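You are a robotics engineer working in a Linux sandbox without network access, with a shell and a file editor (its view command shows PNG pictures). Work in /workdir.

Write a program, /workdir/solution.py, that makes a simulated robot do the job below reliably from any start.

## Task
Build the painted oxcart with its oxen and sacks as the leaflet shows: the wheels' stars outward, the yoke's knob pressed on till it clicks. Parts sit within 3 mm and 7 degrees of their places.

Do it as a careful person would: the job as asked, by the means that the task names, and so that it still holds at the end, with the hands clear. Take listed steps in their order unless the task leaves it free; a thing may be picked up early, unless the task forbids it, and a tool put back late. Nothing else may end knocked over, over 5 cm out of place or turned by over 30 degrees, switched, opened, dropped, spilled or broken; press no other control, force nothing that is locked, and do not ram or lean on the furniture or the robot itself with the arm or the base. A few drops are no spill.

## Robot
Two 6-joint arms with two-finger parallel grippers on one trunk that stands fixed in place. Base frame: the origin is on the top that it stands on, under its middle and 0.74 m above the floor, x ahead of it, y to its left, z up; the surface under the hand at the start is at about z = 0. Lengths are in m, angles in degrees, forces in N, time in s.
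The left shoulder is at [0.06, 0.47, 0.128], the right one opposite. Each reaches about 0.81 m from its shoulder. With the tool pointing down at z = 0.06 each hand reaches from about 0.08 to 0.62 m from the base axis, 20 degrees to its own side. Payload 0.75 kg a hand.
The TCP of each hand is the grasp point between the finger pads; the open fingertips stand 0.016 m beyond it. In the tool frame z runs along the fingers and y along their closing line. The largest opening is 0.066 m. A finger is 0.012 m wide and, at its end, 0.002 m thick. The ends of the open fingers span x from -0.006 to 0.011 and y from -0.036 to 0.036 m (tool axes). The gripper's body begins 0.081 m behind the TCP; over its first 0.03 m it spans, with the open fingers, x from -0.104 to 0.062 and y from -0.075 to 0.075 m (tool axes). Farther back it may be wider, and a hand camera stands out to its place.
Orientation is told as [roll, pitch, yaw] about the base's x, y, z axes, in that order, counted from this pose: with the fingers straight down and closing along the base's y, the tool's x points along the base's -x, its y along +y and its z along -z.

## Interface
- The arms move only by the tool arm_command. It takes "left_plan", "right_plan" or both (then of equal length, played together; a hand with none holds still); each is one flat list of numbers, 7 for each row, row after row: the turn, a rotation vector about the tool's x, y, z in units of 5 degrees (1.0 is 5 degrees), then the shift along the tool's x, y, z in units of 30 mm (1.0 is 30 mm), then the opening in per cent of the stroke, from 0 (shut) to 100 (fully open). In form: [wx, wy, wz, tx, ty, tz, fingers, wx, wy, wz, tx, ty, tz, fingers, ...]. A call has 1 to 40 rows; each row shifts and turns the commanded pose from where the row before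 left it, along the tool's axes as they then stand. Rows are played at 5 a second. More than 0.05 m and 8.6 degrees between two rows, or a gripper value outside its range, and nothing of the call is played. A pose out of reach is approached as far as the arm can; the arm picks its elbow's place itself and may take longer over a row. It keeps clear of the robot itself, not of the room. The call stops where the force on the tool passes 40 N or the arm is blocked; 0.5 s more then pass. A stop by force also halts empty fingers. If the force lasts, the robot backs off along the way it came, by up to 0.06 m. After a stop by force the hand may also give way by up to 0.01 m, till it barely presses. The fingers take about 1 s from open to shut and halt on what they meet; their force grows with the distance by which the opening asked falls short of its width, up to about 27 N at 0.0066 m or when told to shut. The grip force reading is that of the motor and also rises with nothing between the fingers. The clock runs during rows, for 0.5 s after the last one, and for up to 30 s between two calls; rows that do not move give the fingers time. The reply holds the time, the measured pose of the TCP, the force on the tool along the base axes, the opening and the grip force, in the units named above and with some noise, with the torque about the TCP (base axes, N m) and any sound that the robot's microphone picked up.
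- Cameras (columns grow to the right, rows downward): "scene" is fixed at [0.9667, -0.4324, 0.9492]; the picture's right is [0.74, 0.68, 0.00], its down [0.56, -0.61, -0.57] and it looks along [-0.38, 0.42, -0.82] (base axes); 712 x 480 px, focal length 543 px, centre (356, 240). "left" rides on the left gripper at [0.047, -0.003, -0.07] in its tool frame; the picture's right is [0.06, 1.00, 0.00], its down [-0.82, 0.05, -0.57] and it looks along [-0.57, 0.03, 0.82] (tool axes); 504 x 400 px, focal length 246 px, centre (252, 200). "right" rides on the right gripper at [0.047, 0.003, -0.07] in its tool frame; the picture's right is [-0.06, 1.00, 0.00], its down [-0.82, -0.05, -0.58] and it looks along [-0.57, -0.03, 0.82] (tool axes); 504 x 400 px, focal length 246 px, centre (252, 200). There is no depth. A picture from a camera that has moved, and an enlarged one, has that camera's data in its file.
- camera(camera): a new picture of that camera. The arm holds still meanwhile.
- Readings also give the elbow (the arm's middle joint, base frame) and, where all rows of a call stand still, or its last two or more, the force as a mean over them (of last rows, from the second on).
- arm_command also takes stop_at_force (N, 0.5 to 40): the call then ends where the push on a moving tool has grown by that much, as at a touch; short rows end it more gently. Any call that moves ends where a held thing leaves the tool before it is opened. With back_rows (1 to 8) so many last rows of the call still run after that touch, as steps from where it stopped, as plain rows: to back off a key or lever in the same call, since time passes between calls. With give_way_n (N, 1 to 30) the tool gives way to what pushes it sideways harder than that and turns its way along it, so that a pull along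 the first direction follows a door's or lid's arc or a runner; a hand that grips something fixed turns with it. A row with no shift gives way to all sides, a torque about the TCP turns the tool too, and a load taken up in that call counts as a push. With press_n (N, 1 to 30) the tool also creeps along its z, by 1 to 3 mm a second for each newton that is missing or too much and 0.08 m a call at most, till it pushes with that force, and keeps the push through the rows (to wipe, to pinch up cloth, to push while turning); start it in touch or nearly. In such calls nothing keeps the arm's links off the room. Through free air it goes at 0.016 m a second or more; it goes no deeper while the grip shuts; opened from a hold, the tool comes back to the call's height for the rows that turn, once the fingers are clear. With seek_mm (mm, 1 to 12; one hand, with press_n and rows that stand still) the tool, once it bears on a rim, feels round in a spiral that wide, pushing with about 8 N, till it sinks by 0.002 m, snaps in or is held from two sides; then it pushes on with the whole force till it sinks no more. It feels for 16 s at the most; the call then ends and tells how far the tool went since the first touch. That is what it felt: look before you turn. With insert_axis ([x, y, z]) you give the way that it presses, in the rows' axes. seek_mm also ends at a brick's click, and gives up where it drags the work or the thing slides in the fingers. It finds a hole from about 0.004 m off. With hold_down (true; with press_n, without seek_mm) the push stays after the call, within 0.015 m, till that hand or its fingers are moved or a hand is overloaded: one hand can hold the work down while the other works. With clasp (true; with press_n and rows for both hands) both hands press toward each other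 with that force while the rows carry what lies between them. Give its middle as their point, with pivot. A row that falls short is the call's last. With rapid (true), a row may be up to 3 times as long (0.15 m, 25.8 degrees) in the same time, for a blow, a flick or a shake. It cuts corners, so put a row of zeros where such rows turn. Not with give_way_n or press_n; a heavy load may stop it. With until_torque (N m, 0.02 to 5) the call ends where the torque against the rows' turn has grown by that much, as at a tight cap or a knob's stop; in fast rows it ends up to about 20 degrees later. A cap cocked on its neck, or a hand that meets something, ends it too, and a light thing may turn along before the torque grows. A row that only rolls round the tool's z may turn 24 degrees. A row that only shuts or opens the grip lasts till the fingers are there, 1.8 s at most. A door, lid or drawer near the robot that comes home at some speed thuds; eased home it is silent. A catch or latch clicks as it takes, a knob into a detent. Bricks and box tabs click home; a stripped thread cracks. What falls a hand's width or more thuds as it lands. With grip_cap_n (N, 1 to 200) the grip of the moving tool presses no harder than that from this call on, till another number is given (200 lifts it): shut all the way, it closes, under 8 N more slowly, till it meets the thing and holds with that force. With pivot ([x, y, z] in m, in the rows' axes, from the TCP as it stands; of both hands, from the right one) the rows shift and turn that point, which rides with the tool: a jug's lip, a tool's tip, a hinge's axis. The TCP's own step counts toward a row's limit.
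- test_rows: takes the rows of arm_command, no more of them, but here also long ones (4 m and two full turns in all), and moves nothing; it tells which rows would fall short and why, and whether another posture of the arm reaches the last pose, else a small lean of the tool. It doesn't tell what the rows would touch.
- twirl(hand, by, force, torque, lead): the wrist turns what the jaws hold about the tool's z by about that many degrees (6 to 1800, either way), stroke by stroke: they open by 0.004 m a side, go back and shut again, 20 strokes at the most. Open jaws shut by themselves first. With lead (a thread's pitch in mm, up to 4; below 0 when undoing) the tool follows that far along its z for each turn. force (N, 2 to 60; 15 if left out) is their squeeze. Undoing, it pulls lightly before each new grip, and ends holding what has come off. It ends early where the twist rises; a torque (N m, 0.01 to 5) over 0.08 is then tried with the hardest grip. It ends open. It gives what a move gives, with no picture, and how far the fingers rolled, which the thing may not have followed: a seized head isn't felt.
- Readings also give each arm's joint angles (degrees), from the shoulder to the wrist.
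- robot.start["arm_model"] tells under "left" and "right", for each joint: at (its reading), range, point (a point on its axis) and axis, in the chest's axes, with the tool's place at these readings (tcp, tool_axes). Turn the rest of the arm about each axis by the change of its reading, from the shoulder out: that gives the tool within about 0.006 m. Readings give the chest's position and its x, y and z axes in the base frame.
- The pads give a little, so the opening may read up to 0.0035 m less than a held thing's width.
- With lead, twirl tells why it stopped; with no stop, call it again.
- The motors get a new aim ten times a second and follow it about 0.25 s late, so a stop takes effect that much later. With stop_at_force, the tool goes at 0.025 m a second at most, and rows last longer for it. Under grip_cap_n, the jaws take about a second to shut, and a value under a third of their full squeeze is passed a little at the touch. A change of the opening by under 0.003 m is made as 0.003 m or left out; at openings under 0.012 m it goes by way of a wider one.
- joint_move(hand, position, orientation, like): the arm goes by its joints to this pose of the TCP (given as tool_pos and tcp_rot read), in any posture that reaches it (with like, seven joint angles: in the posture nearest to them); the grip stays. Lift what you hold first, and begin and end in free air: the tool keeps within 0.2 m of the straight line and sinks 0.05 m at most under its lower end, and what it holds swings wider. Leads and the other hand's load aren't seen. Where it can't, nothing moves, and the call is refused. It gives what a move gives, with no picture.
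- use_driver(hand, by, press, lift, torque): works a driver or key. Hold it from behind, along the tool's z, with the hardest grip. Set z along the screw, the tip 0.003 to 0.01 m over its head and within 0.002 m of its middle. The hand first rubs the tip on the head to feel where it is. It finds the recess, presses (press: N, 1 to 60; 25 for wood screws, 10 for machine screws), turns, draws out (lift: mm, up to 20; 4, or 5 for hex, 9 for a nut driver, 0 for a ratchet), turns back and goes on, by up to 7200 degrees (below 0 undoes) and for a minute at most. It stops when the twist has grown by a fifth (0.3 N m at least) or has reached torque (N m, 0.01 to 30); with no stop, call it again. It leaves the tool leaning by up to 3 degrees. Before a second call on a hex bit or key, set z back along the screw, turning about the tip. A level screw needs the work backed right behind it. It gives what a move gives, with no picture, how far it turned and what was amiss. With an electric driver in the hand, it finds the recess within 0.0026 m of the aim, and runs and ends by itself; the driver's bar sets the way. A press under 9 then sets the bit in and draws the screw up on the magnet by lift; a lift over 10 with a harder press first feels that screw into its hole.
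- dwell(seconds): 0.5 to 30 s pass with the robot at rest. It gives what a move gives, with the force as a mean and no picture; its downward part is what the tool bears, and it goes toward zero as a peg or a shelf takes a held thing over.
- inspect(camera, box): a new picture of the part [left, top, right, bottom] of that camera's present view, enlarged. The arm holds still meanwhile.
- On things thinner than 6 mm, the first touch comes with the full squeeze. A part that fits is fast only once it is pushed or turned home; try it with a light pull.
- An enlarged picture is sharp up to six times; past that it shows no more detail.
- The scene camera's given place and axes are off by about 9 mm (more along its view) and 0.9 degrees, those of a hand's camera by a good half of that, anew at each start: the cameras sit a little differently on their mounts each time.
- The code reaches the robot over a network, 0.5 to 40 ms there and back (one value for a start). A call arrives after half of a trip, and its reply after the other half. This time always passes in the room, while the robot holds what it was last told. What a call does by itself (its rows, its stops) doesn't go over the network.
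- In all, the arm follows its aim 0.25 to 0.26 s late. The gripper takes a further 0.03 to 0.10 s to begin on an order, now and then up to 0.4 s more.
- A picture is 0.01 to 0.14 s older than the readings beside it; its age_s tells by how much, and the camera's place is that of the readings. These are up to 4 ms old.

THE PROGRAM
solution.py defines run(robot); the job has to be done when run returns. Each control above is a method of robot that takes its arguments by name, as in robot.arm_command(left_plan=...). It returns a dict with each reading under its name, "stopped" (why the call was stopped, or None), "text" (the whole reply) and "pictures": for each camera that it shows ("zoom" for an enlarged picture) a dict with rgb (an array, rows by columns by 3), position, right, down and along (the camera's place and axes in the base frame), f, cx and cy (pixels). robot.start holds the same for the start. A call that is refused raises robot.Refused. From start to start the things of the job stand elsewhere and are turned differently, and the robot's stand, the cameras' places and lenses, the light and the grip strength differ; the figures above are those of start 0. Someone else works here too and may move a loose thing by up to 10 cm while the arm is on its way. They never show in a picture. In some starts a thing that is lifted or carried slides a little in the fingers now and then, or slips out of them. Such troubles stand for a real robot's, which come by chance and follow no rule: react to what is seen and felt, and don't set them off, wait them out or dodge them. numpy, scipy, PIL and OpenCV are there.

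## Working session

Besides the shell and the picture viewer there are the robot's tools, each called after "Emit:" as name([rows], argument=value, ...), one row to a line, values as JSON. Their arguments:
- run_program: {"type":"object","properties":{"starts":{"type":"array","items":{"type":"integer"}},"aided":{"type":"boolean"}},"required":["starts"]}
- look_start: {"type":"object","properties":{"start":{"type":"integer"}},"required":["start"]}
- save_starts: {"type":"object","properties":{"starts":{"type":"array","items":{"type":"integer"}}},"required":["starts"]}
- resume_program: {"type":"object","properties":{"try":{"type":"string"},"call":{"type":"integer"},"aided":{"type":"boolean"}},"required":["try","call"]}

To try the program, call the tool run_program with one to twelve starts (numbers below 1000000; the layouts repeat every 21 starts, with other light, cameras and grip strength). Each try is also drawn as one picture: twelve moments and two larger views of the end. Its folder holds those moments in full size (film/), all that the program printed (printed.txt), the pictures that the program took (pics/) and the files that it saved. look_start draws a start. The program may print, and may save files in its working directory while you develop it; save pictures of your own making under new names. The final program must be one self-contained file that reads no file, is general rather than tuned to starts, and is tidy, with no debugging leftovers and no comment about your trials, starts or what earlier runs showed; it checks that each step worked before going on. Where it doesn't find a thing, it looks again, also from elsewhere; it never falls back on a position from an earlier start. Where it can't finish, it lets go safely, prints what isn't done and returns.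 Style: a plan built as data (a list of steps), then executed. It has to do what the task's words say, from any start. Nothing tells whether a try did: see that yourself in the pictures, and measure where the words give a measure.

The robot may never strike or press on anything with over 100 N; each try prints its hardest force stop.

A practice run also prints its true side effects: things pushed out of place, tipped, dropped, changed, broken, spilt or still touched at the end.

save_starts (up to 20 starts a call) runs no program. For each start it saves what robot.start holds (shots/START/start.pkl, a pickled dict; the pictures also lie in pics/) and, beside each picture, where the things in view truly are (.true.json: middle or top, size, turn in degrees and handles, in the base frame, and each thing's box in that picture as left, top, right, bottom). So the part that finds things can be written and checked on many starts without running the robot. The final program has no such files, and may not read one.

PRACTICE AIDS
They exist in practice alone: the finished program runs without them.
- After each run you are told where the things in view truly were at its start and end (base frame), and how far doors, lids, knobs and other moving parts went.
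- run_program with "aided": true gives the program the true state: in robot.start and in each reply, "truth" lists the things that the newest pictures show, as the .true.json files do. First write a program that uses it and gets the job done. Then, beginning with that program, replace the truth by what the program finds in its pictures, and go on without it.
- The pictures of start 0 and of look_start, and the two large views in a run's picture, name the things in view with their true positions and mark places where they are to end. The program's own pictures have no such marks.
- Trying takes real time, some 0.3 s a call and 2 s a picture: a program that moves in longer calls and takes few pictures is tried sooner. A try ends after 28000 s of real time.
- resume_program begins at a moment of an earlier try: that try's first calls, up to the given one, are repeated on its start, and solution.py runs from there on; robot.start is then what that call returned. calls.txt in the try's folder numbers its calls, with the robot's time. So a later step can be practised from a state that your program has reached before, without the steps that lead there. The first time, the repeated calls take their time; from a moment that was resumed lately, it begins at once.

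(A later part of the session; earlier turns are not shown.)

```bash
cd /workdir && cat src/a_geom.py src/b_shape.py src/c_paint.py
```

```text
"""Builds the painted oxcart: finds each part in the pictures, plans a grip, sets the part in and checks it."""
import itertools
import time
from collections import namedtuple
from functools import lru_cache

import cv2
import numpy as np
from scipy import ndimage
from scipy.spatial import ConvexHull
from scipy.spatial.transform import Rotation

MM = 0.001
DEG = np.pi / 180
EX, EY, EZ = np.eye(3)
BOTH = (-1, 1)
TWIST_UNITS = np.array([DEG] * 3 + [MM] * 3)
SIDE = {"left": 1, "right": -1}
OTHER = {"left": "right", "right": "left"}


# ---------------------------------------------------------------- rigid motions

def unit(v):
    v = np.asarray(v, float)
    return v / np.maximum(np.linalg.norm(v, axis=-1, keepdims=True), 1e-12)


def norm(v):
    return np.linalg.norm(v, axis=-1)


def rot(vector):
    """Rotation matrix of a rotation vector (radians)."""
    return cv2.Rodrigues(np.asarray(vector, float))[0]


def rotvec(matrix):
    return Rotation.from_matrix(matrix).as_rotvec()


def pose(position=(0, 0, 0), rotation=None):
    out = np.eye(4)
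    out[:3, 3] = position
    if rotation is not None:
        out[:3, :3] = rotation
    return out


def flat_pose(x, y, z, yaw=0.0):
    return pose((x, y, z), rot(EZ * yaw))


def inv(t):
    return pose(-t[:3, :3].T @ t[:3, 3], t[:3, :3].T)


def carry(t, points):
    return np.asarray(points, float) @ t[:3, :3].T + t[:3, 3]


def shifted(t, by):
    return pose(t[:3, 3] + by, t[:3, :3])


def nudged(t, twist):
    """The pose turned about its own origin and shifted, both in base axes."""
    return pose(t[:3, 3] + twist[3:], rot(twist[:3]) @ t[:3, :3])


def twist_between(a, b):
    """The twist that nudges pose a to pose b."""
    return np.r_[rotvec(b[:3, :3] @ a[:3, :3].T), b[:3, 3] - a[:3, 3]]


def gap_between(a, b):
    twist = twist_between(a, b)
    return norm(twist[3:]), norm(twist[:3])


def yaw_of(t):
    return np.arctan2(t[1, 0], t[0, 0])


def wrap(angle):
    return (angle + np.pi) % (2 * np.pi) - np.pi


def line(a, b, step, turn):
    """Poses from a (left out) to b, no farther apart than step and turn."""
    twist = twist_between(a, b)
    count = max(1, int(np.ceil(max(norm(twist[3:]) / step, norm(twist[:3]) / turn))))
    return [nudged(a, twist * (i + 1) / count) for i in range(count)]


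def spread(*sizes):
    """Covariance of a pose from its spreads: three in degrees, three in mm."""
    return np.diag((TWIST_UNITS * sizes) ** 2)


def tool_rotation(closing, approach):
    z = unit(approach)
    y = unit(closing - z * (closing @ z))
    return np.stack([np.cross(y, z), y, z], 1)


# ---------------------------------------------------------------- arm kinematics

DOWN = np.diag([-1.0, 1.0, -1.0])
UPPER_ARM, UPPER_BEND, FOREARM, WRIST = 0.3059, 11.22 * DEG, 0.300, 0.1998
JOINT_LOW = np.array([-100, -60, -80, -150, -95, -160]) * DEG
JOINT_HIGH = np.array([100, 67, 70, 150, 118, 160]) * DEG
FLANGE = np.array([[0.0, 0, 1], [0, 1, 0], [-1, 0, 0]])


def arm_frames(shoulder, q):
    """Tool pose, with each joint's axis and a point on it, for the joint angles q."""
    axes, points = [], []
    r, p = np.eye(3), np.array(shoulder, float)
    upper = UPPER_ARM * np.array([np.sin(UPPER_BEND), 0, np.cos(UPPER_BEND)])
    links = (0 * EX, upper, 0 * EX, FOREARM * EX, 0 * EX, WRIST * EX)
    for axis, angle, link in zip((EZ, EY, EY, EX, EY, EX), q, links):
        axes.append(r @ axis)
        points.append(p)
        r = r @ rot(axis * angle)
        p = p + r @ link
    return pose(p, r @ FLANGE), np.array(axes), np.array(points)


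def jacobian(shoulder, q):
    tool, axes, points = arm_frames(shoulder, q)
    return np.vstack([axes.T, np.cross(axes, tool[:3, 3] - points).T])


def gravity_torques(q):
    tool, axes, points = arm_frames((0, 0, 0), q)
    links = ((0.8, 0.3 * points[1] + 0.7 * points[2], 1), (0.75, 0.38 * points[2] + 0.62 * points[4], 2),
             (0.75, 0.6 * points[4] + 0.4 * tool[:3, 3], 5))
    return sum(mass * (np.cross(centre - points, -9.8 * EZ) * axes).sum(1) * (np.arange(6) <= last)
               for mass, centre, last in links)


def joints_for(shoulder, tools, near=np.array([0, 0, 0, 0, 1.5, 0])):
    """Joint angles (elbow up, wrist as like near as may be) and shoulder-wrist span for tool poses."""
    tools = np.asarray(tools)
    w = tools[..., :3, 3] - WRIST * tools[..., :3, 2] - shoulder
    span = norm(w)
    d = np.clip(span, 0.05, UPPER_ARM + FOREARM - 1e-6)
    q1 = np.arctan2(w[..., 1], w[..., 0])
    lift = np.arccos((UPPER_ARM ** 2 + d ** 2 - FOREARM ** 2) / (2 * UPPER_ARM * d))
    inner = np.arccos((UPPER_ARM ** 2 + FOREARM ** 2 - d ** 2) / (2 * UPPER_ARM * FOREARM))
    q2 = np.arctan2(np.hypot(w[..., 0], w[..., 1]), w[..., 2]) - lift - UPPER_BEND
    q3 = np.pi / 2 - inner + UPPER_BEND
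    s1, c1, s, c = np.sin(q1), np.cos(q1), np.sin(q2 + q3), np.cos(q2 + q3)
    fore = np.stack([np.stack([c1 * c, s1 * c, -s], -1), np.stack([-s1, c1, 0 * s], -1),
                     np.stack([c1 * s, s1 * s, c], -1)], -2)
    m = fore @ tools[..., :3, :3] @ FLANGE.T
    q4 = np.arctan2(m[..., 1, 0], -m[..., 2, 0])
    q5 = np.arccos(np.clip(m[..., 0, 0], -1, 1))
    q6 = np.arctan2(m[..., 0, 1], m[..., 0, 2])
    plain = np.stack([q1, q2, q3, q4, q5, q6], -1)
    flipped = np.stack([q1, q2, q3, wrap(q4 + np.pi), -q5, wrap(q6 + np.pi)], -1)
    return np.where((norm(plain - near) < norm(flipped - near))[..., None], plain, flipped), span


def read_joints(reply, hand):
    """The reply's joint angles in the sense that arm_frames uses."""
    a = np.array(reply[hand + "_joint angles"])[[0, 1, 3, 4, 5, 6]] * DEG
    s = -SIDE[hand]
    return a * [s, 1, 1, s, 1, s] - [0, 0, np.pi / 2, 0, 0, 0]


def read_tool(reply, hand):
    turn = Rotation.from_euler("xyz", reply[hand + "_tcp_rot"], degrees=True).as_matrix()
    return pose(reply[hand + "_tool_pos"], turn @ DOWN)


# ---------------------------------------------------------------- shapes (drawn in mm)

def box(x0, x1, y0, y1, z0, z1):
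    return np.array(list(itertools.product((x0, x1), (y0, y1), (z0, z1))), float)


def post(x, y, half, z0, z1):
    return box(x - half, x + half, y - half, y + half, z0, z1)


def turned(profile, at=(0, 0, 0), axis=2, sides=24):
    """A solid of revolution from (height, radius) pairs."""
    a = np.arange(sides) * 2 * np.pi / sides
    rings = [np.stack([r * np.cos(a), r * np.sin(a), h + 0 * a], 1) for h, r in profile]
    return np.roll(np.vstack(rings), axis + 1, 1) + at


def sawn(outline, half, y=0):
    """A slab across y from an (x, z) outline."""
    return np.array([(x, y + s * half, z) for x, z in outline for s in (-1, 1)], float)


def mirrored(outline):
    return list(outline) + [(-x, z) for x, z in outline]


class Shape:
    """Painted convex pieces, with what is needed to draw them and to keep clear of them."""

    def __init__(self, pieces):
        self.paints = np.array([paint for paint, _ in pieces])
        self.corners, self.faces, edges = [], [], []
        for index, (_, points) in enumerate(pieces):
            points = points * MM
            hull = ConvexHull(points)
            planes, face = np.unique(hull.equations.round(6) + 0.0, axis=0, return_inverse=True)
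            self.corners.append(points[hull.vertices])
            self.faces.append(planes)
            for i, k in itertools.product(range(len(face)), range(3)):
                j = hull.neighbors[i, k]
                if i < j and planes[face[i], :3] @ planes[face[j], :3] < 0.9999:
                    a, b = points[np.delete(hull.simplices[i], k)]
                    edges.append(np.r_[a, b, planes[face[i], :3], planes[face[j], :3], index])
        self.edges = np.array(edges)
        self.points = np.vstack(self.corners)
        self.lows = np.array([c.min(0) for c in self.corners])
        self.highs = np.array([c.max(0) for c in self.corners])
        self.middle = (self.points.min(0) + self.points.max(0)) / 2
        self.radius = norm(self.points - self.middle).max()
        self.bounds = box(*np.c_[self.points.min(0), self.points.max(0)].ravel())

    @lru_cache(maxsize=None)
    def skin(self, spacing):
        """Points about this far apart on all edges."""
        points = np.vstack([self.points] + [np.linspace(e[:3], e[3:6], 2 + int(norm(e[3:6] - e[:3]) / spacing))
                                            for e in self.edges])
        return points[np.unique((points / (0.5 * spacing)).round(), axis=0, return_index=True)[1]]

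    def cast(self, origin, rays):
        """Depth, piece and surface normal where each ray first meets the shape."""
        depth, piece, normal = np.full(len(rays), np.inf), np.full(len(rays), -1), np.zeros((len(rays), 3))
        to = (self.lows + self.highs) / 2 - origin
        near = norm(to) ** 2 - (unit(rays) @ to.T) ** 2 < (norm(self.highs - self.lows) / 2) ** 2
        for k in np.flatnonzero(near.any(0)):
            rows, planes = np.flatnonzero(near[:, k]), self.faces[k]
            rate = rays[rows] @ planes[:, :3].T + 1e-12
            t = -(planes[:, :3] @ origin + planes[:, 3]) / rate
            entries = np.where(rate < 0, t, -np.inf)
            enter = entries.max(1)
            hit = (enter < np.where(rate > 0, t, np.inf).min(1)) & (enter > 0) & (enter < depth[rows])
            rows = rows[hit]
            depth[rows], piece[rows], normal[rows] = enter[hit], k, planes[entries[hit].argmax(1), :3]
        return depth, piece, normal

    def clearance(self, points, far):
        """How far each point stays outside the shape, up to far."""
        out = np.full(len(points), far)
        close = np.flatnonzero(norm(points - self.middle) < self.radius + far)
        some = points[close]
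        for low, high, planes in zip(self.lows, self.highs, self.faces):
            rows = close[((some > low - far) & (some < high + far)).all(1)]
            if len(rows):
                out[rows] = np.minimum(out[rows], (points[rows] @ planes[:, :3].T + planes[:, 3]).max(1))
        return out


class Frame:
    """A pose in the base frame, which may ride on another frame."""

    def __init__(self, local=None, carrier=None):
        self.local, self.carrier = local, carrier

    @property
    def pose(self):
        return self.carrier.pose @ self.local if self.carrier else self.local

    @pose.setter
    def pose(self, place):
        self.local = inv(self.carrier.pose) @ place if self.carrier else place

    def ride_on(self, carrier):
        place, self.carrier = self.pose, carrier
        self.pose = place

    def chain(self):
        return [self] + (self.carrier.chain() if self.carrier else [])


class Body(Frame):
    def __init__(self, kind, local=None, carrier=None):
        super().__init__(local, carrier)
        self.kind, self.shape = kind, SHAPES[kind]

    @property
    def middle(self):
        return carry(self.pose, self.shape.middle)


def clearance(points, bodies, far=0.01):
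    """The least distance, up to far, between the points and the bodies."""
    points = points.reshape(-1, 3)
    low, high, least = points.min(0) - far, points.max(0) + far, far
    for body in bodies:
        corners = carry(body.pose, body.shape.bounds)
        if (corners.min(0) < high).all() and (corners.max(0) > low).all():
            least = min(least, body.shape.clearance(carry(inv(body.pose), points), far).min())
    return least


# ---------------------------------------------------------------- paints

# Ranges of hue (degrees), saturation and brightness.
PAINTS = {
    "red": (7, 18, 0.5, 1, 55, 255), "crimson": (-12, 5, 0.5, 1, 45, 255),
    "yellow": (38, 54, 0.68, 1, 55, 255), "brass": (33, 50, 0.6, 1, 30, 255),
    "green": (100, 175, 0.3, 1, 12, 160), "blue": (200, 250, 0.25, 1, 15, 220),
    "tan": (31, 42, 0.42, 0.7, 55, 220), "wood": (23, 33, 0.45, 0.85, 40, 220),
    "plate": (12, 25, 0.3, 0.9, 20, 95), "felt": (40, 170, 0, 0.27, 55, 200),
    "white": (20, 90, 0, 0.3, 120, 255), "black": (-180, 180, 0, 0.33, 0, 55),
    "finger": (-180, 180, 0, 0.25, 0, 85), "hole": (-180, 180, 0, 1, 0, 80),
    "star": (-180, 180, 0, 1, 90, 255), "page": (20, 90, 0, 0.3, 100, 255)}


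def features(rgb):
    """Hue, chroma and brightness."""
    rgb = np.asarray(rgb, np.float32)
    hsv = cv2.cvtColor(rgb.reshape(1, -1, 3), cv2.COLOR_RGB2HSV).reshape(rgb.shape)
    return np.stack([hsv[..., 0], hsv[..., 1] * hsv[..., 2], hsv[..., 2]], -1)


def likeness(feature, paint):
    """How well these colours pass for the paint, from 0 to 1."""
    hue, chroma, value = np.moveaxis(feature, -1, 0)
    h0, h1, s0, s1, v0, v1 = PAINTS[paint]
    off_hue = np.maximum(np.abs((hue - (h0 + h1) / 2 + 180) % 360 - 180) - (h1 - h0) / 2, 0)
    saturation = chroma / (value + 8)
    off = ((off_hue / (1.2 + 130 / (chroma + 1))) ** 2
           + ((saturation - np.clip(saturation, s0, s1)) / 0.08) ** 2
           + (np.log((value + 8) / (np.clip(value, v0, v1) + 8)) / 0.22) ** 2)
    return 1 / (1 + off / 3) ** 2
```

```bash
cd /workdir && cat src/c_parts.py src/d_see.py
```

```text
# ---------------------------------------------------------------- the kit and the gripper (mm)

FELT_TOP, PLATE_TOP, DECK_TOP = 10, 14.7, 91.4
AXLE_X, AXLE_Z, POLE_PIN_X = -75, 68.4, 115


def bed_pieces():
    pieces = [
        ("plate", box(-153.2, 153.2, -88.1, 88.1, 0, PLATE_TOP)), ("plain", post(AXLE_X, 0, 12, 15, 60)),
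        ("red", box(-143.6, -6.4, -50.8, 50.8, 77.1, DECK_TOP)), ("yellow", box(-6.4, 126.8, -5.6, 5.6, 77.3, 89.5)),
        ("brass", post(POLE_PIN_X, 0, 3.05, 89.5, 101)), ("blue", box(-84, -66, -54.6, 54.6, 59.4, 77.1)),
        ("brass", turned([(101, 2.4), (109.4, 2.4), (110.6, 1.5)], (POLE_PIN_X, 0, 0), sides=12)),
        ("wood", turned([(-89.5, 6.05), (89.5, 6.05)], (AXLE_X, 0, AXLE_Z), axis=1))]
    for s in BOTH:
        pieces += [("hole", post(AXLE_X + a * 58.1, s * 40.15, 5.25, DECK_TOP, DECK_TOP + 0.02)) for a in BOTH]
        pieces += [("hole", turned([(5.5, 2.2), (6.06, 2.2)], (AXLE_X, s * 80.3, AXLE_Z), sides=12))]
        pieces += [("plate", box(x0, x1, s * y0, s * y1, PLATE_TOP, 19.2)) for x0, x1, y0, y1 in (
            (24.6, 116.1, 21.5, 23.5), (24.6, 116.1, 56.7, 58.7), (24.6, 26.6, 21.5, 58.7), (114.1, 116.1, 21.5, 58.7))]
    return pieces


def tray_pieces(inward):
    pieces = [("felt", box(-69, 239.5, -104.6, 174.4, 0, FELT_TOP)), ("wood", box(-34.8, 34.8, -9.8, 9.8, 10, 22)),
              ("wood", box(-49.8, -30.2, 75.2, 124.8, 10, 22)), ("wood", box(-29.3, 29.3, -80.5, -59.5, 10, 31)),
              ("plain", box(-42, 42, -74, -66, 10, 18)), ("wood", turned([(10, 8.9), (28, 8.9)], (105, -70, 0)))]
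    pieces += [("wood", turned([(10, 13.4), (24.5, 13.4)], (105, y, 0))) for y in (-10, 50)]
    return [(paint, points * [1, inward, 1]) for paint, points in pieces]


def ox_pieces(hide):
    trunk = [(18.7, 65.4), (6.8, 73.5), (-56.6, 64.8), (-60.2, 48.5), (-52.6, 33.2), (-7, 28.6), (18.7, 33.8)]
    pieces = [(hide, sawn(trunk, 13.5)), (hide, sawn([(39.1, 66.2), (18.7, 65.4), (18.7, 36), (39.1, 49.7)], 8.3)),
              (hide, sawn([(39.1, 68.7), (39.1, 48), (56.8, 40), (63.5, 46), (50.9, 68.7)], 9.7)),
              ("green", box(-57.9, 25.1, -14.5, 14.5, 0, 5.7))]
    for s in BOTH:
        pieces += [(hide, box(x - 4.8, x + 4.8, s * 4.6, s * 12.3, 5.7, 34)) for x in (10.7, -47.4)]
        pieces += [("horn", np.vstack([box(44, 50, s * 9, s * 10, 62, 68), box(45, 49, s * 18, s * 20, 67, 71),
                                       box(47, 49, s * 22, s * 23, 80, 81)]))]
    return pieces


def yoke_pieces():
    cuts = [(0, 0), (20.4, 0.2), (32.9, 5), (47.2, 5), (60.1, 0.1), (67, 2.1)]
    pieces = [("yellow" if i == 2 else "blue", sawn([(s * x, z + h) for x, z in cuts[i:i + 2] for h in (0, 12.1)], 6.5))
              for i in range(5) for s in BOTH]
    return pieces + [("blue", turned([(0, 9.45), (12.1, 9.45)])), ("hole", post(0, 0, 3.2, -0.02, 12.2))]


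def finger_pieces(side):
    def slab(rows):
        return np.array([(x, side * y, z) for x, z, back in rows for y in (0.108 * (16 - z) - 0.1, back)])

    blade = [(-0.6, 16, 0.6), (9.4, 16, 0.6), (-18.7, -31.6, 21.7), (18.9, -31.6, 21.7),
             (-25.7, -50, 26.2), (22.6, -50, 26.2)]
    knuckle = [(16.7, -33.4, 22.2), (24.9, -40.4, 23.9), (27.4, -44.8, 24.9), (27.4, -49.8, 26.2),
               (22.9, -55.7, 26), (15, -55, 26)]
    return [("finger", slab(blade)), ("finger", slab(knuckle)), ("robot", box(-19, 19, side * 7, side * 25, -72, -50))]


SHAPES = {name: Shape(pieces) for name, pieces in {
    "bed": bed_pieces(), "right tray": tray_pieces(1), "left tray": tray_pieces(-1),
    "leaflet": [("page", sawn([(0, 7), (-150, 266), (-153, 265), (-3, 6)], 210.5)),
                ("plain", sawn([(-250, 0), (-153, 260), (-4, 0)], 209))],
    "wheel": [("black", turned([(-3.95, 51.2), (3.95, 51.2)], sides=64)),
              ("red", turned([(-3.97, 50), (-3.95, 50)], sides=64)),
              ("star", turned([(3.95, 50), (3.97, 50)], sides=64)),
              ("blue", turned([(3.95, 10.85), (12.8, 10.85)])), ("hole", turned([(-4, 6.35), (12.82, 6.35)]))],
    "linchpin": [("yellow", turned([(15.2, 6.05), (26.1, 6.05), (29, 2.7), (30, 1)])),
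                 ("brass", turned([(0, 1.9), (15.2, 1.9)], sides=12))],
    "stake": [("green", post(0, 0, 4.05, 0, 53)), ("green", post(0, 0, 4.8, -12, 0))] + [
        ("green", np.vstack([box(2.85, 8, 2.85, 8, 0, 45.7), box(4.9, 8, 4.9, 8, 0, 51)]) * [a, b, 1])
        for a in BOTH for b in BOTH],
    "side": [("red", sawn(mirrored([(53.2, 0), (53.2, 40.2), (49, 43.1), (27, 46.1), (0, 47.1)]), 2.3))],
    "gate": [("blue", sawn(mirrored([(35.25, 0), (35.25, 42.4), (30, 51), (17, 57.9), (0, 60.3)]), 2.3))],
    "sack": [("tan", turned([(0, 18.3), (6, 23), (20, 23.6), (32, 23.6), (44, 20.5), (54, 8.8)])),
             ("tan", turned([(54, 6), (67.6, 12.9)], sides=12)),
             ("crimson", turned([(54.7, 8.6), (58.6, 8.6)], sides=12)),
             ("green", turned([(15.8, 23.8), (19.6, 23.8)])), ("green", turned([(23.7, 23.8), (27.4, 23.8)]))],
    "white ox": ox_pieces("white"), "black ox": ox_pieces("black"), "yoke": yoke_pieces(),
    "knob": [("crimson", turned([(0, 7.65), (10.1, 7.65)])),
             ("crimson", turned([(10.1, 7.45), (15.2, 7.3), (16.8, 0.3)])),
             ("hole", turned([(-0.02, 3), (0, 3)], sides=12))],
    "finger 1": finger_pieces(1), "finger -1": finger_pieces(-1),
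    "palm": [("robot", box(-20, 20, -75, 75, -100, -70)), ("robot", box(-32, 32, -30, 30, -210, -95)),
             ("robot", box(-104, -30, -25, 25, -145, -88))],
    "lens": [("robot", sawn([(39, -72), (51, -60), (63, -72), (51, -85), (20, -83), (20, -74)], 11))],
    "link": [("robot", box(-35, 335, -30, 30, -30, 30))]}.items()}

# A hold is a point to pinch, the line that the jaws close along, the width there and a cost.
Hold = namedtuple("Hold", "point closing width cost")
# A kind has a telling paint, a symmetry about its z (0: round), the sides it may rest on, and holds.
Kind = namedtuple("Kind", "paint fold rests holds", defaults=((),))
UPRIGHT = (0, 0, -1)
OX_RESTS = (UPRIGHT, (0, 1, -0.1), (0, -1, -0.1))
OX_HOLDS = (Hold((7, 0, 58), EY, 27, 0.3), Hold((-15, 0, 56), EY, 27, 0), Hold((-42, 0, 53), EY, 27, 1),
            Hold((-20, 0, 50), EZ, 41, 1))
KINDS = {
    "bed": Kind("red", 1, (UPRIGHT,)), "leaflet": Kind("page", 1, (UPRIGHT,)),
    "left tray": Kind("felt", 1, (UPRIGHT,)), "right tray": Kind("felt", 1, (UPRIGHT,)),
    "wheel": Kind("black", 0, (UPRIGHT, (0.22, 0, 0.98), (1, 0, 0)),
                  (Hold((36, 0, 0), EZ, 8, 0), Hold((0, 0, 10), EX, 21.7, 2))),
    "linchpin": Kind("yellow", 0, (UPRIGHT, (1, 0, -0.12)), (Hold((0, 0, 21.5), EX, 12, 0),)),
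    "stake": Kind("green", 4, (UPRIGHT, (1, 0, 0)),
                  (Hold((0, 0, 25), EX, 16, 0), Hold((0, 0, 39), EX, 16, 0.3), Hold((0, 0, 6), EX, 16, 1))),
    "side": Kind("red", 2, (UPRIGHT, (0, 1, 0)),
                 (Hold((0, 0, 33), EY, 4.6, 0), Hold((25, 0, 33), EY, 4.6, 1), Hold((0, 0, 23.5), EZ, 47, 1))),
    "gate": Kind("blue", 2, (UPRIGHT, (0, 1, 0)),
                 (Hold((0, 0, 42), EY, 4.6, 0), Hold((0, 0, 52), EY, 4.6, 0.7), Hold((0, 0, 30), EZ, 60, 1))),
    "sack": Kind("tan", 0, (UPRIGHT, (1, 0, 0)), (Hold((0, 0, 59), EX, 18, 0), Hold((0, 0, 28), EX, 47, 0))),
    "white ox": Kind("white", 1, OX_RESTS, OX_HOLDS), "black ox": Kind("black", 1, OX_RESTS, OX_HOLDS),
    "yoke": Kind("blue", 2, (UPRIGHT, (0, 1, 0), (0, 0, 1)),
                 (Hold((22, 0, 8), EY, 13, 0), Hold((40, 0, 11), EY, 13, 0.7), Hold((53, 0, 9.5), EY, 13, 2),
                  Hold((40, 0, 11), EZ, 12, 1))),
    "knob": Kind("crimson", 0, (UPRIGHT, (1, 0, 0), (0, 0, 1)), (Hold((0, 0, 8.5), EX, 15.3, 0),))}


# ---------------------------------------------------------------- the plan

# Each step sets a kind of part at a place on the bed. The part goes in along way; it meets its seat
# depth mm before it is home, and comes straight from lead mm before that.
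Step = namedtuple("Step", "name kind place way depth lead")


def standing(name, kind, x, y, z, yaw, depth, lead):
    return Step(name, kind, flat_pose(x * MM, y * MM, z * MM, yaw * DEG), -EZ, depth * MM, lead * MM)


PLAN = [
    *(Step(f"{side} wheel", "wheel", pose(np.array([AXLE_X, s * 59.8, AXLE_Z]) * MM, tool_rotation(EZ, s * EY)),
           -s * EY, 33.7 * MM, 14 * MM) for side, s in SIDE.items()),
    *(standing(f"{side} linchpin", "linchpin", AXLE_X, s * 80.3, 59.2, 0, 15.2, 16) for side, s in SIDE.items()),
    *(standing(f"{end} {side} stake", "stake", AXLE_X + e * 58.1, s * 40.15, DECK_TOP, 0, 12, 16)
      for end, e in (("front", 1), ("rear", -1)) for side, s in SIDE.items()),
    *(standing(f"{side} side", "side", AXLE_X, s * 40.15, DECK_TOP, 0, 53, 16) for side, s in SIDE.items()),
    standing("front gate", "gate", AXLE_X + 58.1, 0, DECK_TOP, 90, 53, 16),
    standing("rear gate", "gate", AXLE_X - 58.1, 0, DECK_TOP, 90, 53, 16),
    standing("front sack", "sack", AXLE_X + 27, 0, DECK_TOP, 0, 0, 75),
    standing("rear sack", "sack", AXLE_X - 27, 0, DECK_TOP, 0, 0, 75),
    standing("white ox", "white ox", 86.8, -40.1, PLATE_TOP, 0, 4.5, 100),
    standing("black ox", "black ox", 86.8, 40.1, PLATE_TOP, 0, 4.5, 100),
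    standing("yoke", "yoke", POLE_PIN_X, 0, 89.5, 90, 21.1, 16),
    standing("knob", "knob", POLE_PIN_X, 0, 101.6, 0, 9, 16)]


# ---------------------------------------------------------------- pictures

def camera_pose(shot):
    axes = np.stack([shot["right"], shot["down"], shot["along"]], 1)
    return pose(shot["position"], Rotation.from_matrix(axes).as_matrix())


class Picture:
    def __init__(self, shot, eye):
        self.rgb, self.eye, self.f = np.asarray(shot["rgb"]), eye, shot["f"]
        self.centre = np.array([shot["cx"], shot["cy"]]) - 0.5
        self.size = np.array(self.rgb.shape[1::-1])

    def project(self, points):
        local = carry(inv(self.eye.pose), points)
        return self.centre + self.f * local[..., :2] / np.maximum(local[..., 2:], 1e-3), local[..., 2]

    def rays(self, pixels):
        flat = (np.asarray(pixels, float) - self.centre) / self.f
        return np.concatenate([flat, np.ones_like(flat[..., :1])], -1) @ self.eye.pose[:3, :3].T

    def shows(self, pixels, margin=0):
        return ((pixels >= margin) & (pixels <= self.size - 1 - margin)).all(-1)

    def may_show(self, body):
        pixel, depth = self.project(body.middle)
        return depth > 0.01 and self.shows(pixel, -body.shape.radius * self.f / depth)

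    def colours(self, pixels):
        grid = np.ascontiguousarray(pixels, np.float32).reshape(len(pixels), -1, 2)
        got = cv2.remap(self.rgb, grid, None, cv2.INTER_LINEAR, borderMode=cv2.BORDER_REPLICATE)
        return got.reshape(*np.shape(pixels)[:-1], 3).astype(np.float32)

    def cast(self, pixels, bodies):
        """Depth, body number, paint and normal of what the model expects at these pixels."""
        rays = self.rays(pixels)
        depth, which = np.full(len(rays), np.inf), np.full(len(rays), -1)
        paint, normal = np.full(len(rays), "", "U8"), np.zeros((len(rays), 3))
        origin, ways = self.eye.pose[:3, 3], unit(rays)
        for number, body in enumerate(bodies):
            to, r = body.middle - origin, body.pose[:3, :3]
            rows = np.flatnonzero(to @ to - (ways @ to) ** 2 < body.shape.radius ** 2)
            if len(rows):
                d, piece, n = body.shape.cast(carry(inv(body.pose), origin), rays[rows] @ r)
                hit = d < depth[rows]
                rows = rows[hit]
                depth[rows], which[rows], normal[rows] = d[hit], number, n[hit] @ r.T
                paint[rows] = body.shape.paints[piece[hit]]
        return depth, which, paint, normal


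def outline(picture, body, bodies, count=260):
    """Points on the edges of a body that should show: place, outward normal, paints on both sides."""
    e = body.shape.edges
    e = e[np.isin(body.shape.paints[e[:, 12].astype(int)], list(PAINTS))]
    view = carry(inv(body.pose), picture.eye.pose[:3, 3]) - e[:, :3]
    front_a, front_b = (e[:, 6:9] * view).sum(1) > 0, (e[:, 9:12] * view).sum(1) > 0
    e = e[(front_a != front_b) | (front_a & ((e[:, 6:9] * e[:, 9:12]).sum(1) < 0.5))]
    a, b = carry(body.pose, e[:, :3]), carry(body.pose, e[:, 3:6])
    lengths = np.r_[0, np.cumsum(norm(np.cross(b - a, unit(a - picture.eye.pose[:3, 3]))))]
    along = (np.arange(count * 12) + 0.5) / (count * 12) * lengths[-1]
    k = np.searchsorted(lengths, along) - 1
    points = a[k] + (b - a)[k] * ((along - lengths[k]) / np.diff(lengths)[k])[:, None]
    pixels, depth = picture.project(points)
    keep = np.flatnonzero(picture.shows(pixels, 5) & (depth > 0.02))
    if len(keep) < 3:
        return None
    spacing = lengths[-1] / (count * 12) * picture.f / np.median(depth[keep])
    keep = keep[::max(1, len(keep) // count, int(2 / spacing))]
    points, pixels, depth, k = points[keep], pixels[keep], depth[keep], k[keep]
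    tangent = unit(picture.project(points + 1e-4 * unit(b - a)[k])[0] - pixels)
    normals = tangent[:, ::-1] * [1, -1]
    bodies = [body] + [other for other in bodies if other is not body]
    n = len(points)
    sides = picture.cast(np.vstack([pixels - normals * 0.05, pixels + normals * 0.05,
                                    pixels - normals * 2.5, pixels + normals * 2.5]), bodies)
    d, which, paint, facing = (v.reshape(4, n, *v.shape[1:]) for v in sides)
    own = body.shape.paints[e[k, 12].astype(int)]
    mine = (which[:2] == 0) & (paint[:2] == own) & (np.abs(d[:2] - depth) < 0.6 * MM)
    inner, rows = np.where(mine[0], 0, 1), np.arange(n)
    outer = 1 - inner
    normals[inner == 1] *= -1
    flat = ((facing[0] * facing[1]).sum(1) > 0.7) | (own == "finger")
    keep = mine.any(0) & (d[:2].min(0) > depth - 0.6 * MM) & ~(flat & (paint[0] == paint[1]))
    keep &= paint[2 + inner, rows] == own
    return points[keep], normals[keep], own[keep], paint[2 + outer, rows][keep]


def find_edges(picture, points, normals, inner, outer, reach):
    """How far along its normal each expected edge truly lies (pixels), and how sure that is."""
    pixels, depth = picture.project(points)
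    span = float(np.clip(reach * picture.f / np.median(depth), 2.5, 150))
    step = max(1.0, span / 40)
    half = int(span / step) + 4
    t = np.arange(-half, half + 1) * step
    across = normals[:, None, ::-1] * [1, -1]
    spots = pixels[:, None] + t[:, None] * normals[:, None]
    colour = sum(picture.colours(spots + s * across) for s in (-1.2, 0, 1.2)) / 3
    colour = ndimage.gaussian_filter1d(colour, 0.7, axis=1)
    slope = norm(np.gradient(np.log(colour + 25), axis=1))
    score = slope ** 2 / (slope ** 2 + 0.05 ** 2) * (slope / (slope + 0.1)) ** 0.5
    for paint in np.unique(inner):
        rows = inner == paint
        like = likeness(features(colour[rows]), paint)
        behind, ahead = np.roll(like, 2, 1), np.roll(like, -2, 1)
        same = (outer[rows] == paint)[:, None]
        score[rows] *= behind * np.where(same, ahead, 1 - 0.8 * ahead)
    peak = (slope >= np.roll(slope, 1, 1)) & (slope > np.roll(slope, -1, 1))
    score *= peak * np.exp(-0.5 * (t / span) ** 2) * (np.abs(t) <= span)
    best, rows = np.clip(score.argmax(1), 1, len(t) - 2), np.arange(len(points))
    a, b, c = slope[rows, best - 1], slope[rows, best], slope[rows, best + 1]
    fine = np.clip(0.5 * (a - c) / np.minimum(a - 2 * b + c, -1e-6), -0.5, 0.5)
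    return t[best] + fine * step, score[rows, best]


def fit(sights, loose, bodies, reaches):
    """Move the loose frames till the model's edges lie on those in the pictures.

    sights: (picture, body) pairs; loose: frame -> covariance of its pose; reaches: how far to search (mm).
    Returns for each sight how many edges agree and how many should show, and each frame's covariance.
    """
    slot = {frame: slice(6 * i, 6 * i + 6) for i, frame in enumerate(loose)}
    expected = {frame: Frame(frame.local, frame.carrier) for frame in loose}
    for reach in reaches:
        found = {}
        for picture, body in sights:
            seen = outline(picture, body, bodies)
            if seen is not None and len(seen[0]) >= 3:
                offset, sure = find_edges(picture, *seen, reach * MM)
                target = (picture.project(seen[0])[0] * seen[1]).sum(1) + offset
                found[picture, body] = carry(inv(body.pose), seen[0]), seen[1], target, sure
        for softness in (0.8, 0.5, 0.3, 0.2, 0.2):
            h, g = np.zeros((6 * len(slot),) * 2), np.zeros(6 * len(slot))
            votes = {sight: (0, 0) for sight in sights}
            for frame, at in slot.items():
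                h[at, at] = np.linalg.inv(loose[frame])
                g[at] = h[at, at] @ twist_between(frame.pose, expected[frame].pose)
            for (picture, body), (local, normals, target, sure) in found.items():
                points = carry(body.pose, local)
                pixels, depth = picture.project(points)
                miss = target - (pixels * normals).sum(1)
                zoom = picture.f / np.maximum(depth, 0.02)
                pull = np.c_[normals, -((pixels - picture.centre) * normals).sum(1) / picture.f]
                pull = zoom[:, None] * pull @ picture.eye.pose[:3, :3].T
                noise = np.hypot(0.5, 0.15 * MM * zoom)
                weight = sure / (1 + (miss / np.maximum(noise * 1.5, softness * reach * MM * zoom)) ** 2) ** 2
                weight /= noise ** 2 * (1 + len(miss) / 40)
                j = np.zeros((len(miss), len(g)))
                for frames, sign in ((body.chain(), 1), (picture.eye.chain(), -1)):
                    for frame in slot.keys() & frames:
                        j[:, slot[frame]] += sign * np.c_[np.cross(points - frame.pose[:3, 3], pull), pull]
                h += j.T @ (j * weight[:, None])
                g += j.T @ (weight * miss)
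                votes[picture, body] = np.sum((sure > 0.1) & (np.abs(miss) < 3 * noise)), len(miss)
            change = np.linalg.solve(h, g)
            for frame, at in slot.items():
                frame.pose = nudged(frame.pose, change[at])
    covariance = np.linalg.inv(h)
    return Fit(votes, {frame: covariance[at, at] for frame, at in slot.items()})


class Fit(namedtuple("Fit", "votes covariance")):
    def count(self, bodies, eye=None):
        """How many edges of these bodies agree, and how many should show."""
        return sum((np.array(vote) for (picture, body), vote in self.votes.items()
                    if body in bodies and eye in (None, picture.eye)), np.zeros(2))

    def share(self, bodies, eye=None):
        agreeing, expected = self.count(bodies, eye)
        return agreeing / (expected + 5)
```

```bash
cd /workdir && cat src/e_find.py src/f_arm.py src/x_util.py src/x_draw.py dev.py
```

```text
# ---------------------------------------------------------------- finding things

def shrunk(picture, scale):
    size = np.maximum((picture.size * min(scale, 1)).round().astype(int), 8)
    scale = size / picture.size
    cx, cy = (picture.centre + 0.5) * scale
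    rgb = cv2.resize(picture.rgb, tuple(size.tolist()), interpolation=cv2.INTER_AREA)
    return Picture({"rgb": rgb, "f": picture.f * scale.mean(), "cx": cx, "cy": cy}, picture.eye)


def drawn(picture, bodies, low, high):
    """The paints and depths that the bodies would show in this part of the picture."""
    grid = np.stack(np.meshgrid(np.arange(low[0], high[0]), np.arange(low[1], high[1])), -1)
    depth, _, paint, _ = picture.cast(grid.reshape(-1, 2), bodies)
    return paint.reshape(grid.shape[:2]), depth.reshape(grid.shape[:2])


class Evidence:
    """For each pixel of a shrunk picture, how much it speaks for each paint of a body."""

    def __init__(self, picture, body, others, pixels=24):
        depth = picture.project(body.middle)[1]
        self.body, self.picture = body, shrunk(picture, pixels * depth / (picture.f * body.shape.radius))
        known, known_depth = drawn(self.picture, others, (0, 0), self.picture.size)
        self.hidden = known_depth < depth - body.shape.radius / 2
        feature, self.maps = features(self.picture.rgb), {}
        for paint in set(body.shape.paints) & set(PAINTS) - {"hole"}:
            like = likeness(feature, paint)
            taken = ndimage.binary_dilation(known == paint)
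            weight = np.log((like + 0.1) / (max(like.mean(), 0.2) + 0.1))
            weight = np.where(taken, np.minimum(weight, 0), weight) * ~self.hidden
            self.maps[paint] = weight.astype(np.float32)

    def best_shift(self, place, span):
        """Slide the body's image by up to span pixels: summed evidence, its mean and the shift."""
        trial = Body(self.body.kind, place)
        corners = self.picture.project(carry(place, trial.shape.points))[0]
        corners = np.clip(corners, -span - 2, self.picture.size + span + 2)
        low, high = np.floor(corners.min(0)).astype(int), np.ceil(corners.max(0)).astype(int) + 1
        paints = drawn(self.picture, [trial], low, high)[0]
        window = np.float32([[1, 0, span - low[0]], [0, 1, span - low[1]]])
        size = tuple((high - low + 2 * span).tolist())
        total = sum(cv2.matchTemplate(cv2.warpAffine(weight, window, size), np.float32(paints == paint), cv2.TM_CCORR)
                    for paint, weight in self.maps.items())
        _, score, _, at = cv2.minMaxLoc(total)
        free = cv2.warpAffine(np.float32(~self.hidden), window, size)[at[1]:, at[0]:][:len(paints), :paints.shape[1]]
        return score, score / (5 + (np.isin(paints, list(self.maps)) * free).sum()), np.array(at) - span

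    def slide(self, place, span):
        """The pose slid level to where its image fits best, and the evidence for it."""
        score, _, shift = self.best_shift(place, span)
        middle, origin = carry(place, self.body.shape.middle), self.picture.eye.pose[:3, 3]
        ray = self.picture.rays(self.picture.project(middle)[0] + shift)
        return score, shifted(place, origin + ray * (middle[2] - origin[2]) / ray[2] - middle)


def floor_height(points, floors):
    """Height of the table, tray, plate or deck under each point."""
    height = np.zeros(np.shape(points)[:-1])
    for body in floors:
        local = carry(inv(body.pose), points)[..., :2]
        for low, high in zip(body.shape.lows, body.shape.highs):
            if (high - low)[:2].min() > 0.08:
                over = ((local > low[:2]) & (local < high[:2])).all(-1) & (points[..., 2] > high[2])
                height = np.maximum(height, over * high[2])
    return height


def rest_rotations(kind, step):
    """Each way that a kind of thing may lie, at each heading that looks different."""
    for number, down in enumerate(KINDS[kind].rests):
        lying = Rotation.align_vectors([-EZ], [unit(down)])[0].as_matrix()
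        fold = KINDS[kind].fold if abs(down[2]) == 1 else 1
        for yaw in np.arange(0, 360 / fold, step) if fold else [0]:
            yield number, rot(EZ * yaw * DEG) @ lying


def resting_on_ray(shape, rotation, origin, ray, floors):
    """The pose of a thing that lies on some floor with its middle on this ray."""
    half = (rotation @ shape.middle)[2] - (shape.points @ rotation[2]).min()
    for level in (DECK_TOP, PLATE_TOP, FELT_TOP, 0):
        middle = origin + ray * (level * MM + half - origin[2]) / ray[2]
        if floor_height(middle, floors) > (level - 1) * MM:
            break
    return pose(middle - rotation @ shape.middle, rotation)


def commonness(rgb, region):
    """For each pixel, how many pixels of the region have nearly its colour."""
    light = np.log(rgb + 16.0)
    tone = np.stack([light[..., 1] / 0.15, (light[..., 0] - light[..., 1]) / 0.06 + 48,
                     (light[..., 1] - light[..., 2]) / 0.08 + 48], -1).astype(int) @ [10000, 100, 1]
    return np.bincount(tone[region], minlength=tone.max() + 1)[tone]


def likely_spots(picture, body, others, count):
    """Points over the table where patches of the body's telling paint are left unexplained."""
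    paint, origin = KINDS[body.kind].paint, picture.eye.pose[:3, 3]
    known = drawn(picture, others, (0, 0), picture.size)[0]
    rays = picture.rays(np.stack(np.meshgrid(*map(np.arange, picture.size)), -1))
    height = min(body.shape.middle[2], 0.04) + FELT_TOP * MM
    depth = (height - origin[2]) / np.minimum(rays[..., 2], -0.05)
    spots = origin + rays * depth[..., None]
    inside = ((spots[..., :2] > TABLE[0]) & (spots[..., :2] < TABLE[1])).all(-1)
    if not inside.any():
        return
    taken = ndimage.binary_dilation(np.isin(known, [paint, "star", "page", "finger", "robot"]))
    size = min(body.shape.radius, 0.12) * picture.f / np.median(depth[inside])
    feature = features(picture.rgb)
    like = likeness(feature, paint) * (inside & ~taken) / (1 + commonness(picture.rgb, inside) / size ** 2)
    like = cv2.GaussianBlur(np.float32(like), None, max(size / 4, 1.0))
    for _ in range(count):
        _, peak, _, at = cv2.minMaxLoc(like)
        if peak < 0.04:
            return
        yield spots[at[1], at[0]]
        cv2.circle(like, at, int(size) + 3, 0, -1)


def identify(picture, body, spot, others, floors):
    """Try each way that the body may lie near a spot; returns how well the best fits, and its pose."""
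    origin = picture.eye.pose[:3, 3]
    trials = [(rest, resting_on_ray(body.shape, rotation, origin, spot - origin, floors))
              for rest, rotation in rest_rotations(body.kind, 12)]
    trial = Body(body.kind, trials[0][1])
    evidence = Evidence(picture, trial, others)
    ranked = sorted(((*evidence.slide(place, 26), rest) for rest, place in trials), key=lambda t: -t[0])
    chosen, results = [], [(0.0, 0.0, None)]
    for score, place, rest in ranked:
        rivals = [other for other, other_rest in chosen if other_rest == rest]
        if score > 0.6 * ranked[0][0] > 0 and len(rivals) < 4 and all(
                mismatch(body.kind, place, other)[1] > 40 * DEG for other in rivals):
            chosen.append((place, rest))
    reach = np.clip(body.shape.radius / MM / 8, 2, 16)
    for place, _ in chosen[:8]:
        place = evidence.slide(place, 4)[1]
        trial.pose = resting_on_ray(body.shape, place[:3, :3], origin, carry(place, body.shape.middle) - origin, floors)
        lean = 6 if floors else 1
        for scale in (1, 0.7, 0.4):
            agree = fit([(picture, trial)], {trial: spread(lean, lean, 15, 20, 20, 3)}, others,
                        (reach * scale, reach * scale * 0.6)).share([trial])
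        score, mean, _ = evidence.best_shift(trial.pose, 0)
        results.append((score * agree, agree * min(mean, 0.8) / 0.8, trial.pose))
    return max(results, key=lambda t: t[0])[1:]


# ---------------------------------------------------------------- one arm

STROKE = 0.066
PINCH = np.array([4, 0, 12.5]) * MM


class Trouble(Exception):
    """Something didn't go as planned; the step is taken up again from a fresh look."""


class Arm:
    """Drives one soft arm, and learns from its pictures how far its readings are off."""

    STRAY = spread(0.3, 0.3, 0.3, 1.3, 1.3, 1.3)
    DEAD_BAND = np.array([0.04, 0.1, 0.07, 0.12, 0.12, 0.2]) * DEG

    def __init__(self, robot, hand):
        self.robot, self.hand, start = robot, hand, robot.start
        self.q, reading = read_joints(start, hand), read_tool(start, hand)
        self.shoulder = np.array(start["chest position"]) + [0.06, 0.47 * SIDE[hand], 0]
        self.tool = Frame(reading)
        self.eye = Frame(inv(reading) @ camera_pose(start["pictures"][hand]), self.tool)
        self.lens = start["pictures"][hand]
        self.fingers = [Body(f"finger {s}", pose(), self.tool) for s in BOTH]
        self.links = [Body("link"), Body("link")]
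        self.bodies = self.fingers + self.links + [Body("palm", pose(), self.tool)]
        self.held, self.opening, self.heard = None, STROKE, ""
        # Offsets of the six joints, of the arm's base, of the tool, and what strays from these near the last look.
        self.offsets, self.anchor = np.zeros(24), reading
        self.doubt = np.diag(np.r_[np.full(6, 2 * DEG) ** 2, np.diag(spread(0.3, 0.3, 0.3, 14, 14, 3)),
                                   np.diag(spread(0.5, 0.5, 0.5, 1.5, 1.5, 1.5)), np.diag(self.STRAY)])
        self.way, self.bias, self.play = np.zeros((3, 6))
        self.command = arm_frames(self.shoulder, self.q - self.lag(self.q, self.way))[0]
        self.take(start)

    # -- where the tool truly is

    def nearness(self, tool):
        distance, angle = gap_between(tool, self.anchor)
        return np.exp(-distance / 0.25 - angle / 1.5)

    def mounts(self, offsets):
        return nudged(pose(self.shoulder), offsets[6:12]), nudged(pose(), offsets[12:18])

    def tool_at(self, q, offsets=None):
        offsets = self.offsets if offsets is None else offsets
        base, tip = self.mounts(offsets)
        tool = base @ arm_frames((0, 0, 0), q + offsets[:6])[0] @ tip
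        return nudged(tool, offsets[18:] * self.nearness(tool))

    def joints(self, tools, **near):
        """Joint readings and spans that put the tool at these poses."""
        base, tip = self.mounts(self.offsets)
        q, span = joints_for(np.zeros(3), inv(base) @ tools @ inv(tip), **near)
        return q - self.offsets[:6], span

    def expect(self):
        """Make ready for a look from here; returns the covariance of the tool's pose."""
        keep = np.r_[np.ones(18), np.full(6, min(self.nearness(self.tool.pose), 0.985))]
        self.offsets, self.doubt, self.anchor = self.offsets * keep, self.doubt * np.outer(keep, keep), self.tool.pose
        self.doubt[18:, 18:] += (1 - keep[-1] ** 2) * self.STRAY
        self.tool.pose = self.tool_at(self.q)
        slopes = self.slopes()
        return slopes @ self.doubt @ slopes.T

    def slopes(self):
        here = self.tool_at(self.q)
        return np.array([twist_between(here, self.tool_at(self.q, self.offsets + 1e-4 * e)) for e in np.eye(24)]).T / 1e-4

    def learn(self, covariance):
        """Take in that a look has put the tool where it now stands."""
        slopes = self.slopes()
        expected = slopes @ self.doubt @ slopes.T
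        gain = self.doubt @ slopes.T @ np.linalg.inv(expected)
        self.anchor = self.tool.pose
        for _ in range(3):
            self.offsets = self.offsets + gain @ twist_between(self.tool_at(self.q), self.tool.pose)
        self.doubt = self.doubt - gain @ (expected - covariance) @ gain.T

    def take(self, reply):
        rough = read_joints(reply, self.hand)
        miss = twist_between(arm_frames(self.shoulder, rough)[0], read_tool(reply, self.hand))
        scale = TWIST_UNITS * [0.05, 0.05, 0.05, 0.1, 0.1, 0.1]
        rate = jacobian(self.shoulder, rough) / scale[:, None]
        self.q = rough + np.linalg.solve(rate.T @ rate + np.eye(6) / (0.1 * DEG) ** 2, rate.T @ (miss / scale))
        self.width, self.tool.pose = reply[self.hand + "_width"], self.tool_at(self.q)
        for s, finger in zip(BOTH, self.fingers):
            finger.local = pose(EY * s * self.width / 2)
        _, axes, points = arm_frames(self.shoulder + self.offsets[9:12], self.q + self.offsets[:6])
        for link, a, b in zip(self.links, points[1:3], points[[2, 4]]):
            link.pose = pose(a, tool_rotation(axes[1], np.cross(b - a, axes[1])))

    # -- moving

    def lag(self, q, way):
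        """How far weight and friction leave each joint from its command when it has moved this way."""
        load = gravity_torques(q)
        friction = [0.2, 0.45, 0.45, 0.2, 0.35, 0.33] + np.abs(load) * [0, 0.11, 0, 1.2, 0.3, 0]
        return (load * [0, 0.17, 0.05, 1.2, 0.7, 0] - way * friction) * DEG + self.bias + way * self.play

    def send(self, commands):
        rows = []
        for command in commands:
            for place in line(self.command, command, 0.045, 8 * DEG):
                move, self.command = inv(self.command) @ place, place
                rows.append([*rotvec(move[:3, :3]) / (5 * DEG), *move[:3, 3] / 0.03, 100 * self.opening / STROKE])
        for first in range(0, len(rows), 40):
            reply = self.robot.arm_command(**{self.hand + "_plan": np.ravel(rows[first:first + 40]).round(6).tolist()})
            self.take(reply)
            self.heard += reply["text"]
            trace(self, reply)  # dev
            if reply["stopped"]:
                self.command, self.way = read_tool(reply, self.hand), 0 * self.way
                raise Trouble(f"the {self.hand} arm was stopped: {reply['stopped']}")

    def follow(self, path, gain=0.6):
        """Run through joint readings with commands that allow for the lag; gain is how much of the miss to learn."""
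        way, slack, commands = self.way, self.q, []
        for q in path:
            way = np.where(np.abs(q - slack) > self.DEAD_BAND, np.sign(q - slack), way)
            slack = np.clip(slack, q - self.DEAD_BAND, q + self.DEAD_BAND)
            if not commands and (way != self.way)[1:3].any():
                commands.append(self.q - self.lag(self.q, 0.75 * way + 0.25 * self.way))
            commands.append(q - self.lag(q, way))
        self.way = way
        self.send([arm_frames(self.shoulder, q)[0] for q in commands])
        miss = np.clip(self.q - path[-1], -DEG, DEG)
        self.bias = np.clip(self.bias + 0.65 * gain * miss, -2.5 * DEG, 2.5 * DEG)
        self.play = np.clip(self.play + 0.35 * gain * miss * way, -0.6 * DEG, 0.6 * DEG)

    def path_through(self, tools):
        path = [self.q]
        for tool in tools:
            path.append(self.joints(nudged(tool, -self.offsets[18:] * self.nearness(tool)), near=path[-1])[0])
        return path[1:]

    def glide(self, target, step=0.008, gain=0.6):
        self.follow(self.path_through(line(self.tool.pose, target, step, 4 * DEG)), gain)

    def settle(self, target, within=1.0 * MM, tries=4):
        for _ in range(tries):
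            self.glide(target)
            if gap_between(self.tool.pose, target)[0] < within:
                break

    def relax(self):
        """Stop pushing in any direction."""
        self.way = 0 * self.way
        self.send([arm_frames(self.shoulder, self.q - self.lag(self.q, self.way))[0]])

    def grip(self, opening):
        self.opening = float(np.clip(opening, 0, STROKE))
        self.send([self.command])

import pickle
np.set_printoptions(precision=2,suppress=True,linewidth=200)
SC=np.array([DEG]*3+[MM]*3)
class Simple:
    def __init__(s,robot):
        s.r=robot; s.last=robot.start; s.cmd={h:read_tool(robot.start,h) for h in SIDE}; s.grip={h:100 for h in SIDE}; s.log=[]
        s.sh={h:np.array([0.06,0.47*SIDE[h],0.128]) for h in SIDE}
    def rows(s,h,poses):
        out=[];a=s.cmd[h]
        for b in poses:
            d=inv(a)@b; out+=list(rotvec(d[:3,:3])/(5*DEG))+list(d[:3,3]/0.03)+[s.grip[h]]; a=b
        return [float(v) for v in out]
    def go(s,h,T,step=0.03,**k):
        r=s.r.arm_command(**{h+'_plan':s.rows(h,line(s.cmd[h],T,step,7*DEG))},**k); s.cmd[h]=T; s.last=r
        s.log.append(('go',h,T,{a:b for a,b in r.items() if a!='pictures'})); return r
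    def pic(s,h,box=None):
        if box is not None: box=np.clip(box,0,[712,480]*2 if h=='scene' else [504,400]*2).tolist()
        r=s.r.camera(camera=h) if box is None else s.r.inspect(camera=h,box=box)
        s.log.append(('pic',h,box,r,{a:b for a,b in s.last.items() if a!='pictures'})); return r
    def dump(s): pickle.dump(s.log,open('log.pkl','wb'))
def aim(p,az,tilt,roll=0):
    return pose(p,rot(EZ*az*DEG)@rot(-EY*tilt*DEG)@DOWN@rot(EZ*roll*DEG))

def overlay(picture,show,bodies,k=1,g=0.8,count=900):
    im=(255*(picture.rgb/255.)**g).astype(np.uint8)
    im=cv2.resize(im,None,fx=k,fy=k,interpolation=cv2.INTER_CUBIC)
    for b in show:
        s=outline(picture,b,bodies,count)
        if s is None: continue
        for u in (picture.project(s[0])[0]+.5)*k-.5:
            im[int(round(u[1])),int(round(u[0]))]=(0,255,255)
    return im
def subpic(p,X,r):
    u,d=p.project(np.array(X,float));h=int(r*p.f/d);a=np.maximum((u-h).astype(int),0)
    return Picture(dict(rgb=np.ascontiguousarray(p.rgb[a[1]:a[1]+2*h,a[0]:a[0]+2*h]),f=p.f,cx=p.centre[0]+.5-a[0],cy=p.centre[1]+.5-a[1]),p.eye)
import json,glob,cv2,numpy as np,os,pickle
def loadpic(f):
    d=json.load(open(f[:-4]+'.json'))
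    for k in('position','right','down','along'): d[k]=np.array(d[k])
    d['rgb']=cv2.imread(f)[:,:,::-1].copy(); d['file']=f
    return d
def proj(p,X):
    d=np.array(X,float)-p['position']; z=d@p['along']
    return np.stack([p['cx']+p['f']*(d@p['right'])/z,p['cy']+p['f']*(d@p['down'])/z],-1)
def stitch(run,k=6):
    full=loadpic(sorted(glob.glob(f'{run}/pics/*_scene.png'))[-1])
    S=cv2.resize(full['rgb'],None,fx=k,fy=k,interpolation=cv2.INTER_CUBIC)
    out=dict(full); out.update(f=full['f']*k,cx=full['cx']*k,cy=full['cy']*k)
    for f in sorted(glob.glob(f'{run}/pics/*_zoom.png'))[::-1]:
        z=loadpic(f)
        if np.linalg.norm(z['position']-full['position'])>0.01: continue
        s=out['f']/z['f']
        M=np.array([[s,0,out['cx']-s*z['cx']+0.5*(s-1)],[0,s,out['cy']-s*z['cy']+0.5*(s-1)]])
        cv2.warpAffine(z['rgb'],M,S.shape[1::-1],dst=S,borderMode=cv2.BORDER_TRANSPARENT)
    out['rgb']=S
    return out
def crop(p,X,r,size=480):
    u=proj(p,X); d=(np.array(X)-p['position'])@p['along']; h=r*p['f']/d
    s=size/(2*h)
    M=np.array([[s,0,size/2-s*u[0]],[0,s,size/2-s*u[1]]])
    return cv2.warpAffine(p['rgb'],M,(size,size),flags=cv2.INTER_CUBIC)
def save(f,rgb,g=1.0):
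    if g!=1: rgb=(255*(rgb/255.)**g).astype(np.uint8)
    cv2.imwrite(f,np.ascontiguousarray(rgb[:,:,::-1]))
def sheet(ims,cols):
    h=max(i.shape[0] for i in ims);w=max(i.shape[1] for i in ims)
    rows=(len(ims)+cols-1)//cols
    S=np.zeros((rows*h,cols*w,3),np.uint8)
    for k,i in enumerate(ims): S[k//cols*h:k//cols*h+i.shape[0],k%cols*w:k%cols*w+i.shape[1]]=i
    return S
def ray(p,u):
    d=p['along']+(u[0]-p['cx'])/p['f']*p['right']+(u[1]-p['cy'])/p['f']*p['down']; return d
def back(p,u,T,axis,val):
    Ti=np.linalg.inv(T); o=Ti[:3,:3]@p['position']+Ti[:3,3]; d=Ti[:3,:3]@ray(p,u)
    return np.round((o+d*(val/1000-o[axis])/d[axis])*1000,1)
def fp(x,y,z,yaw):
    c,s=np.cos(np.radians(yaw)),np.sin(np.radians(yaw)); return np.array([[c,-s,0,x],[s,c,0,y],[0,0,1,z],[0,0,0,1]])
```

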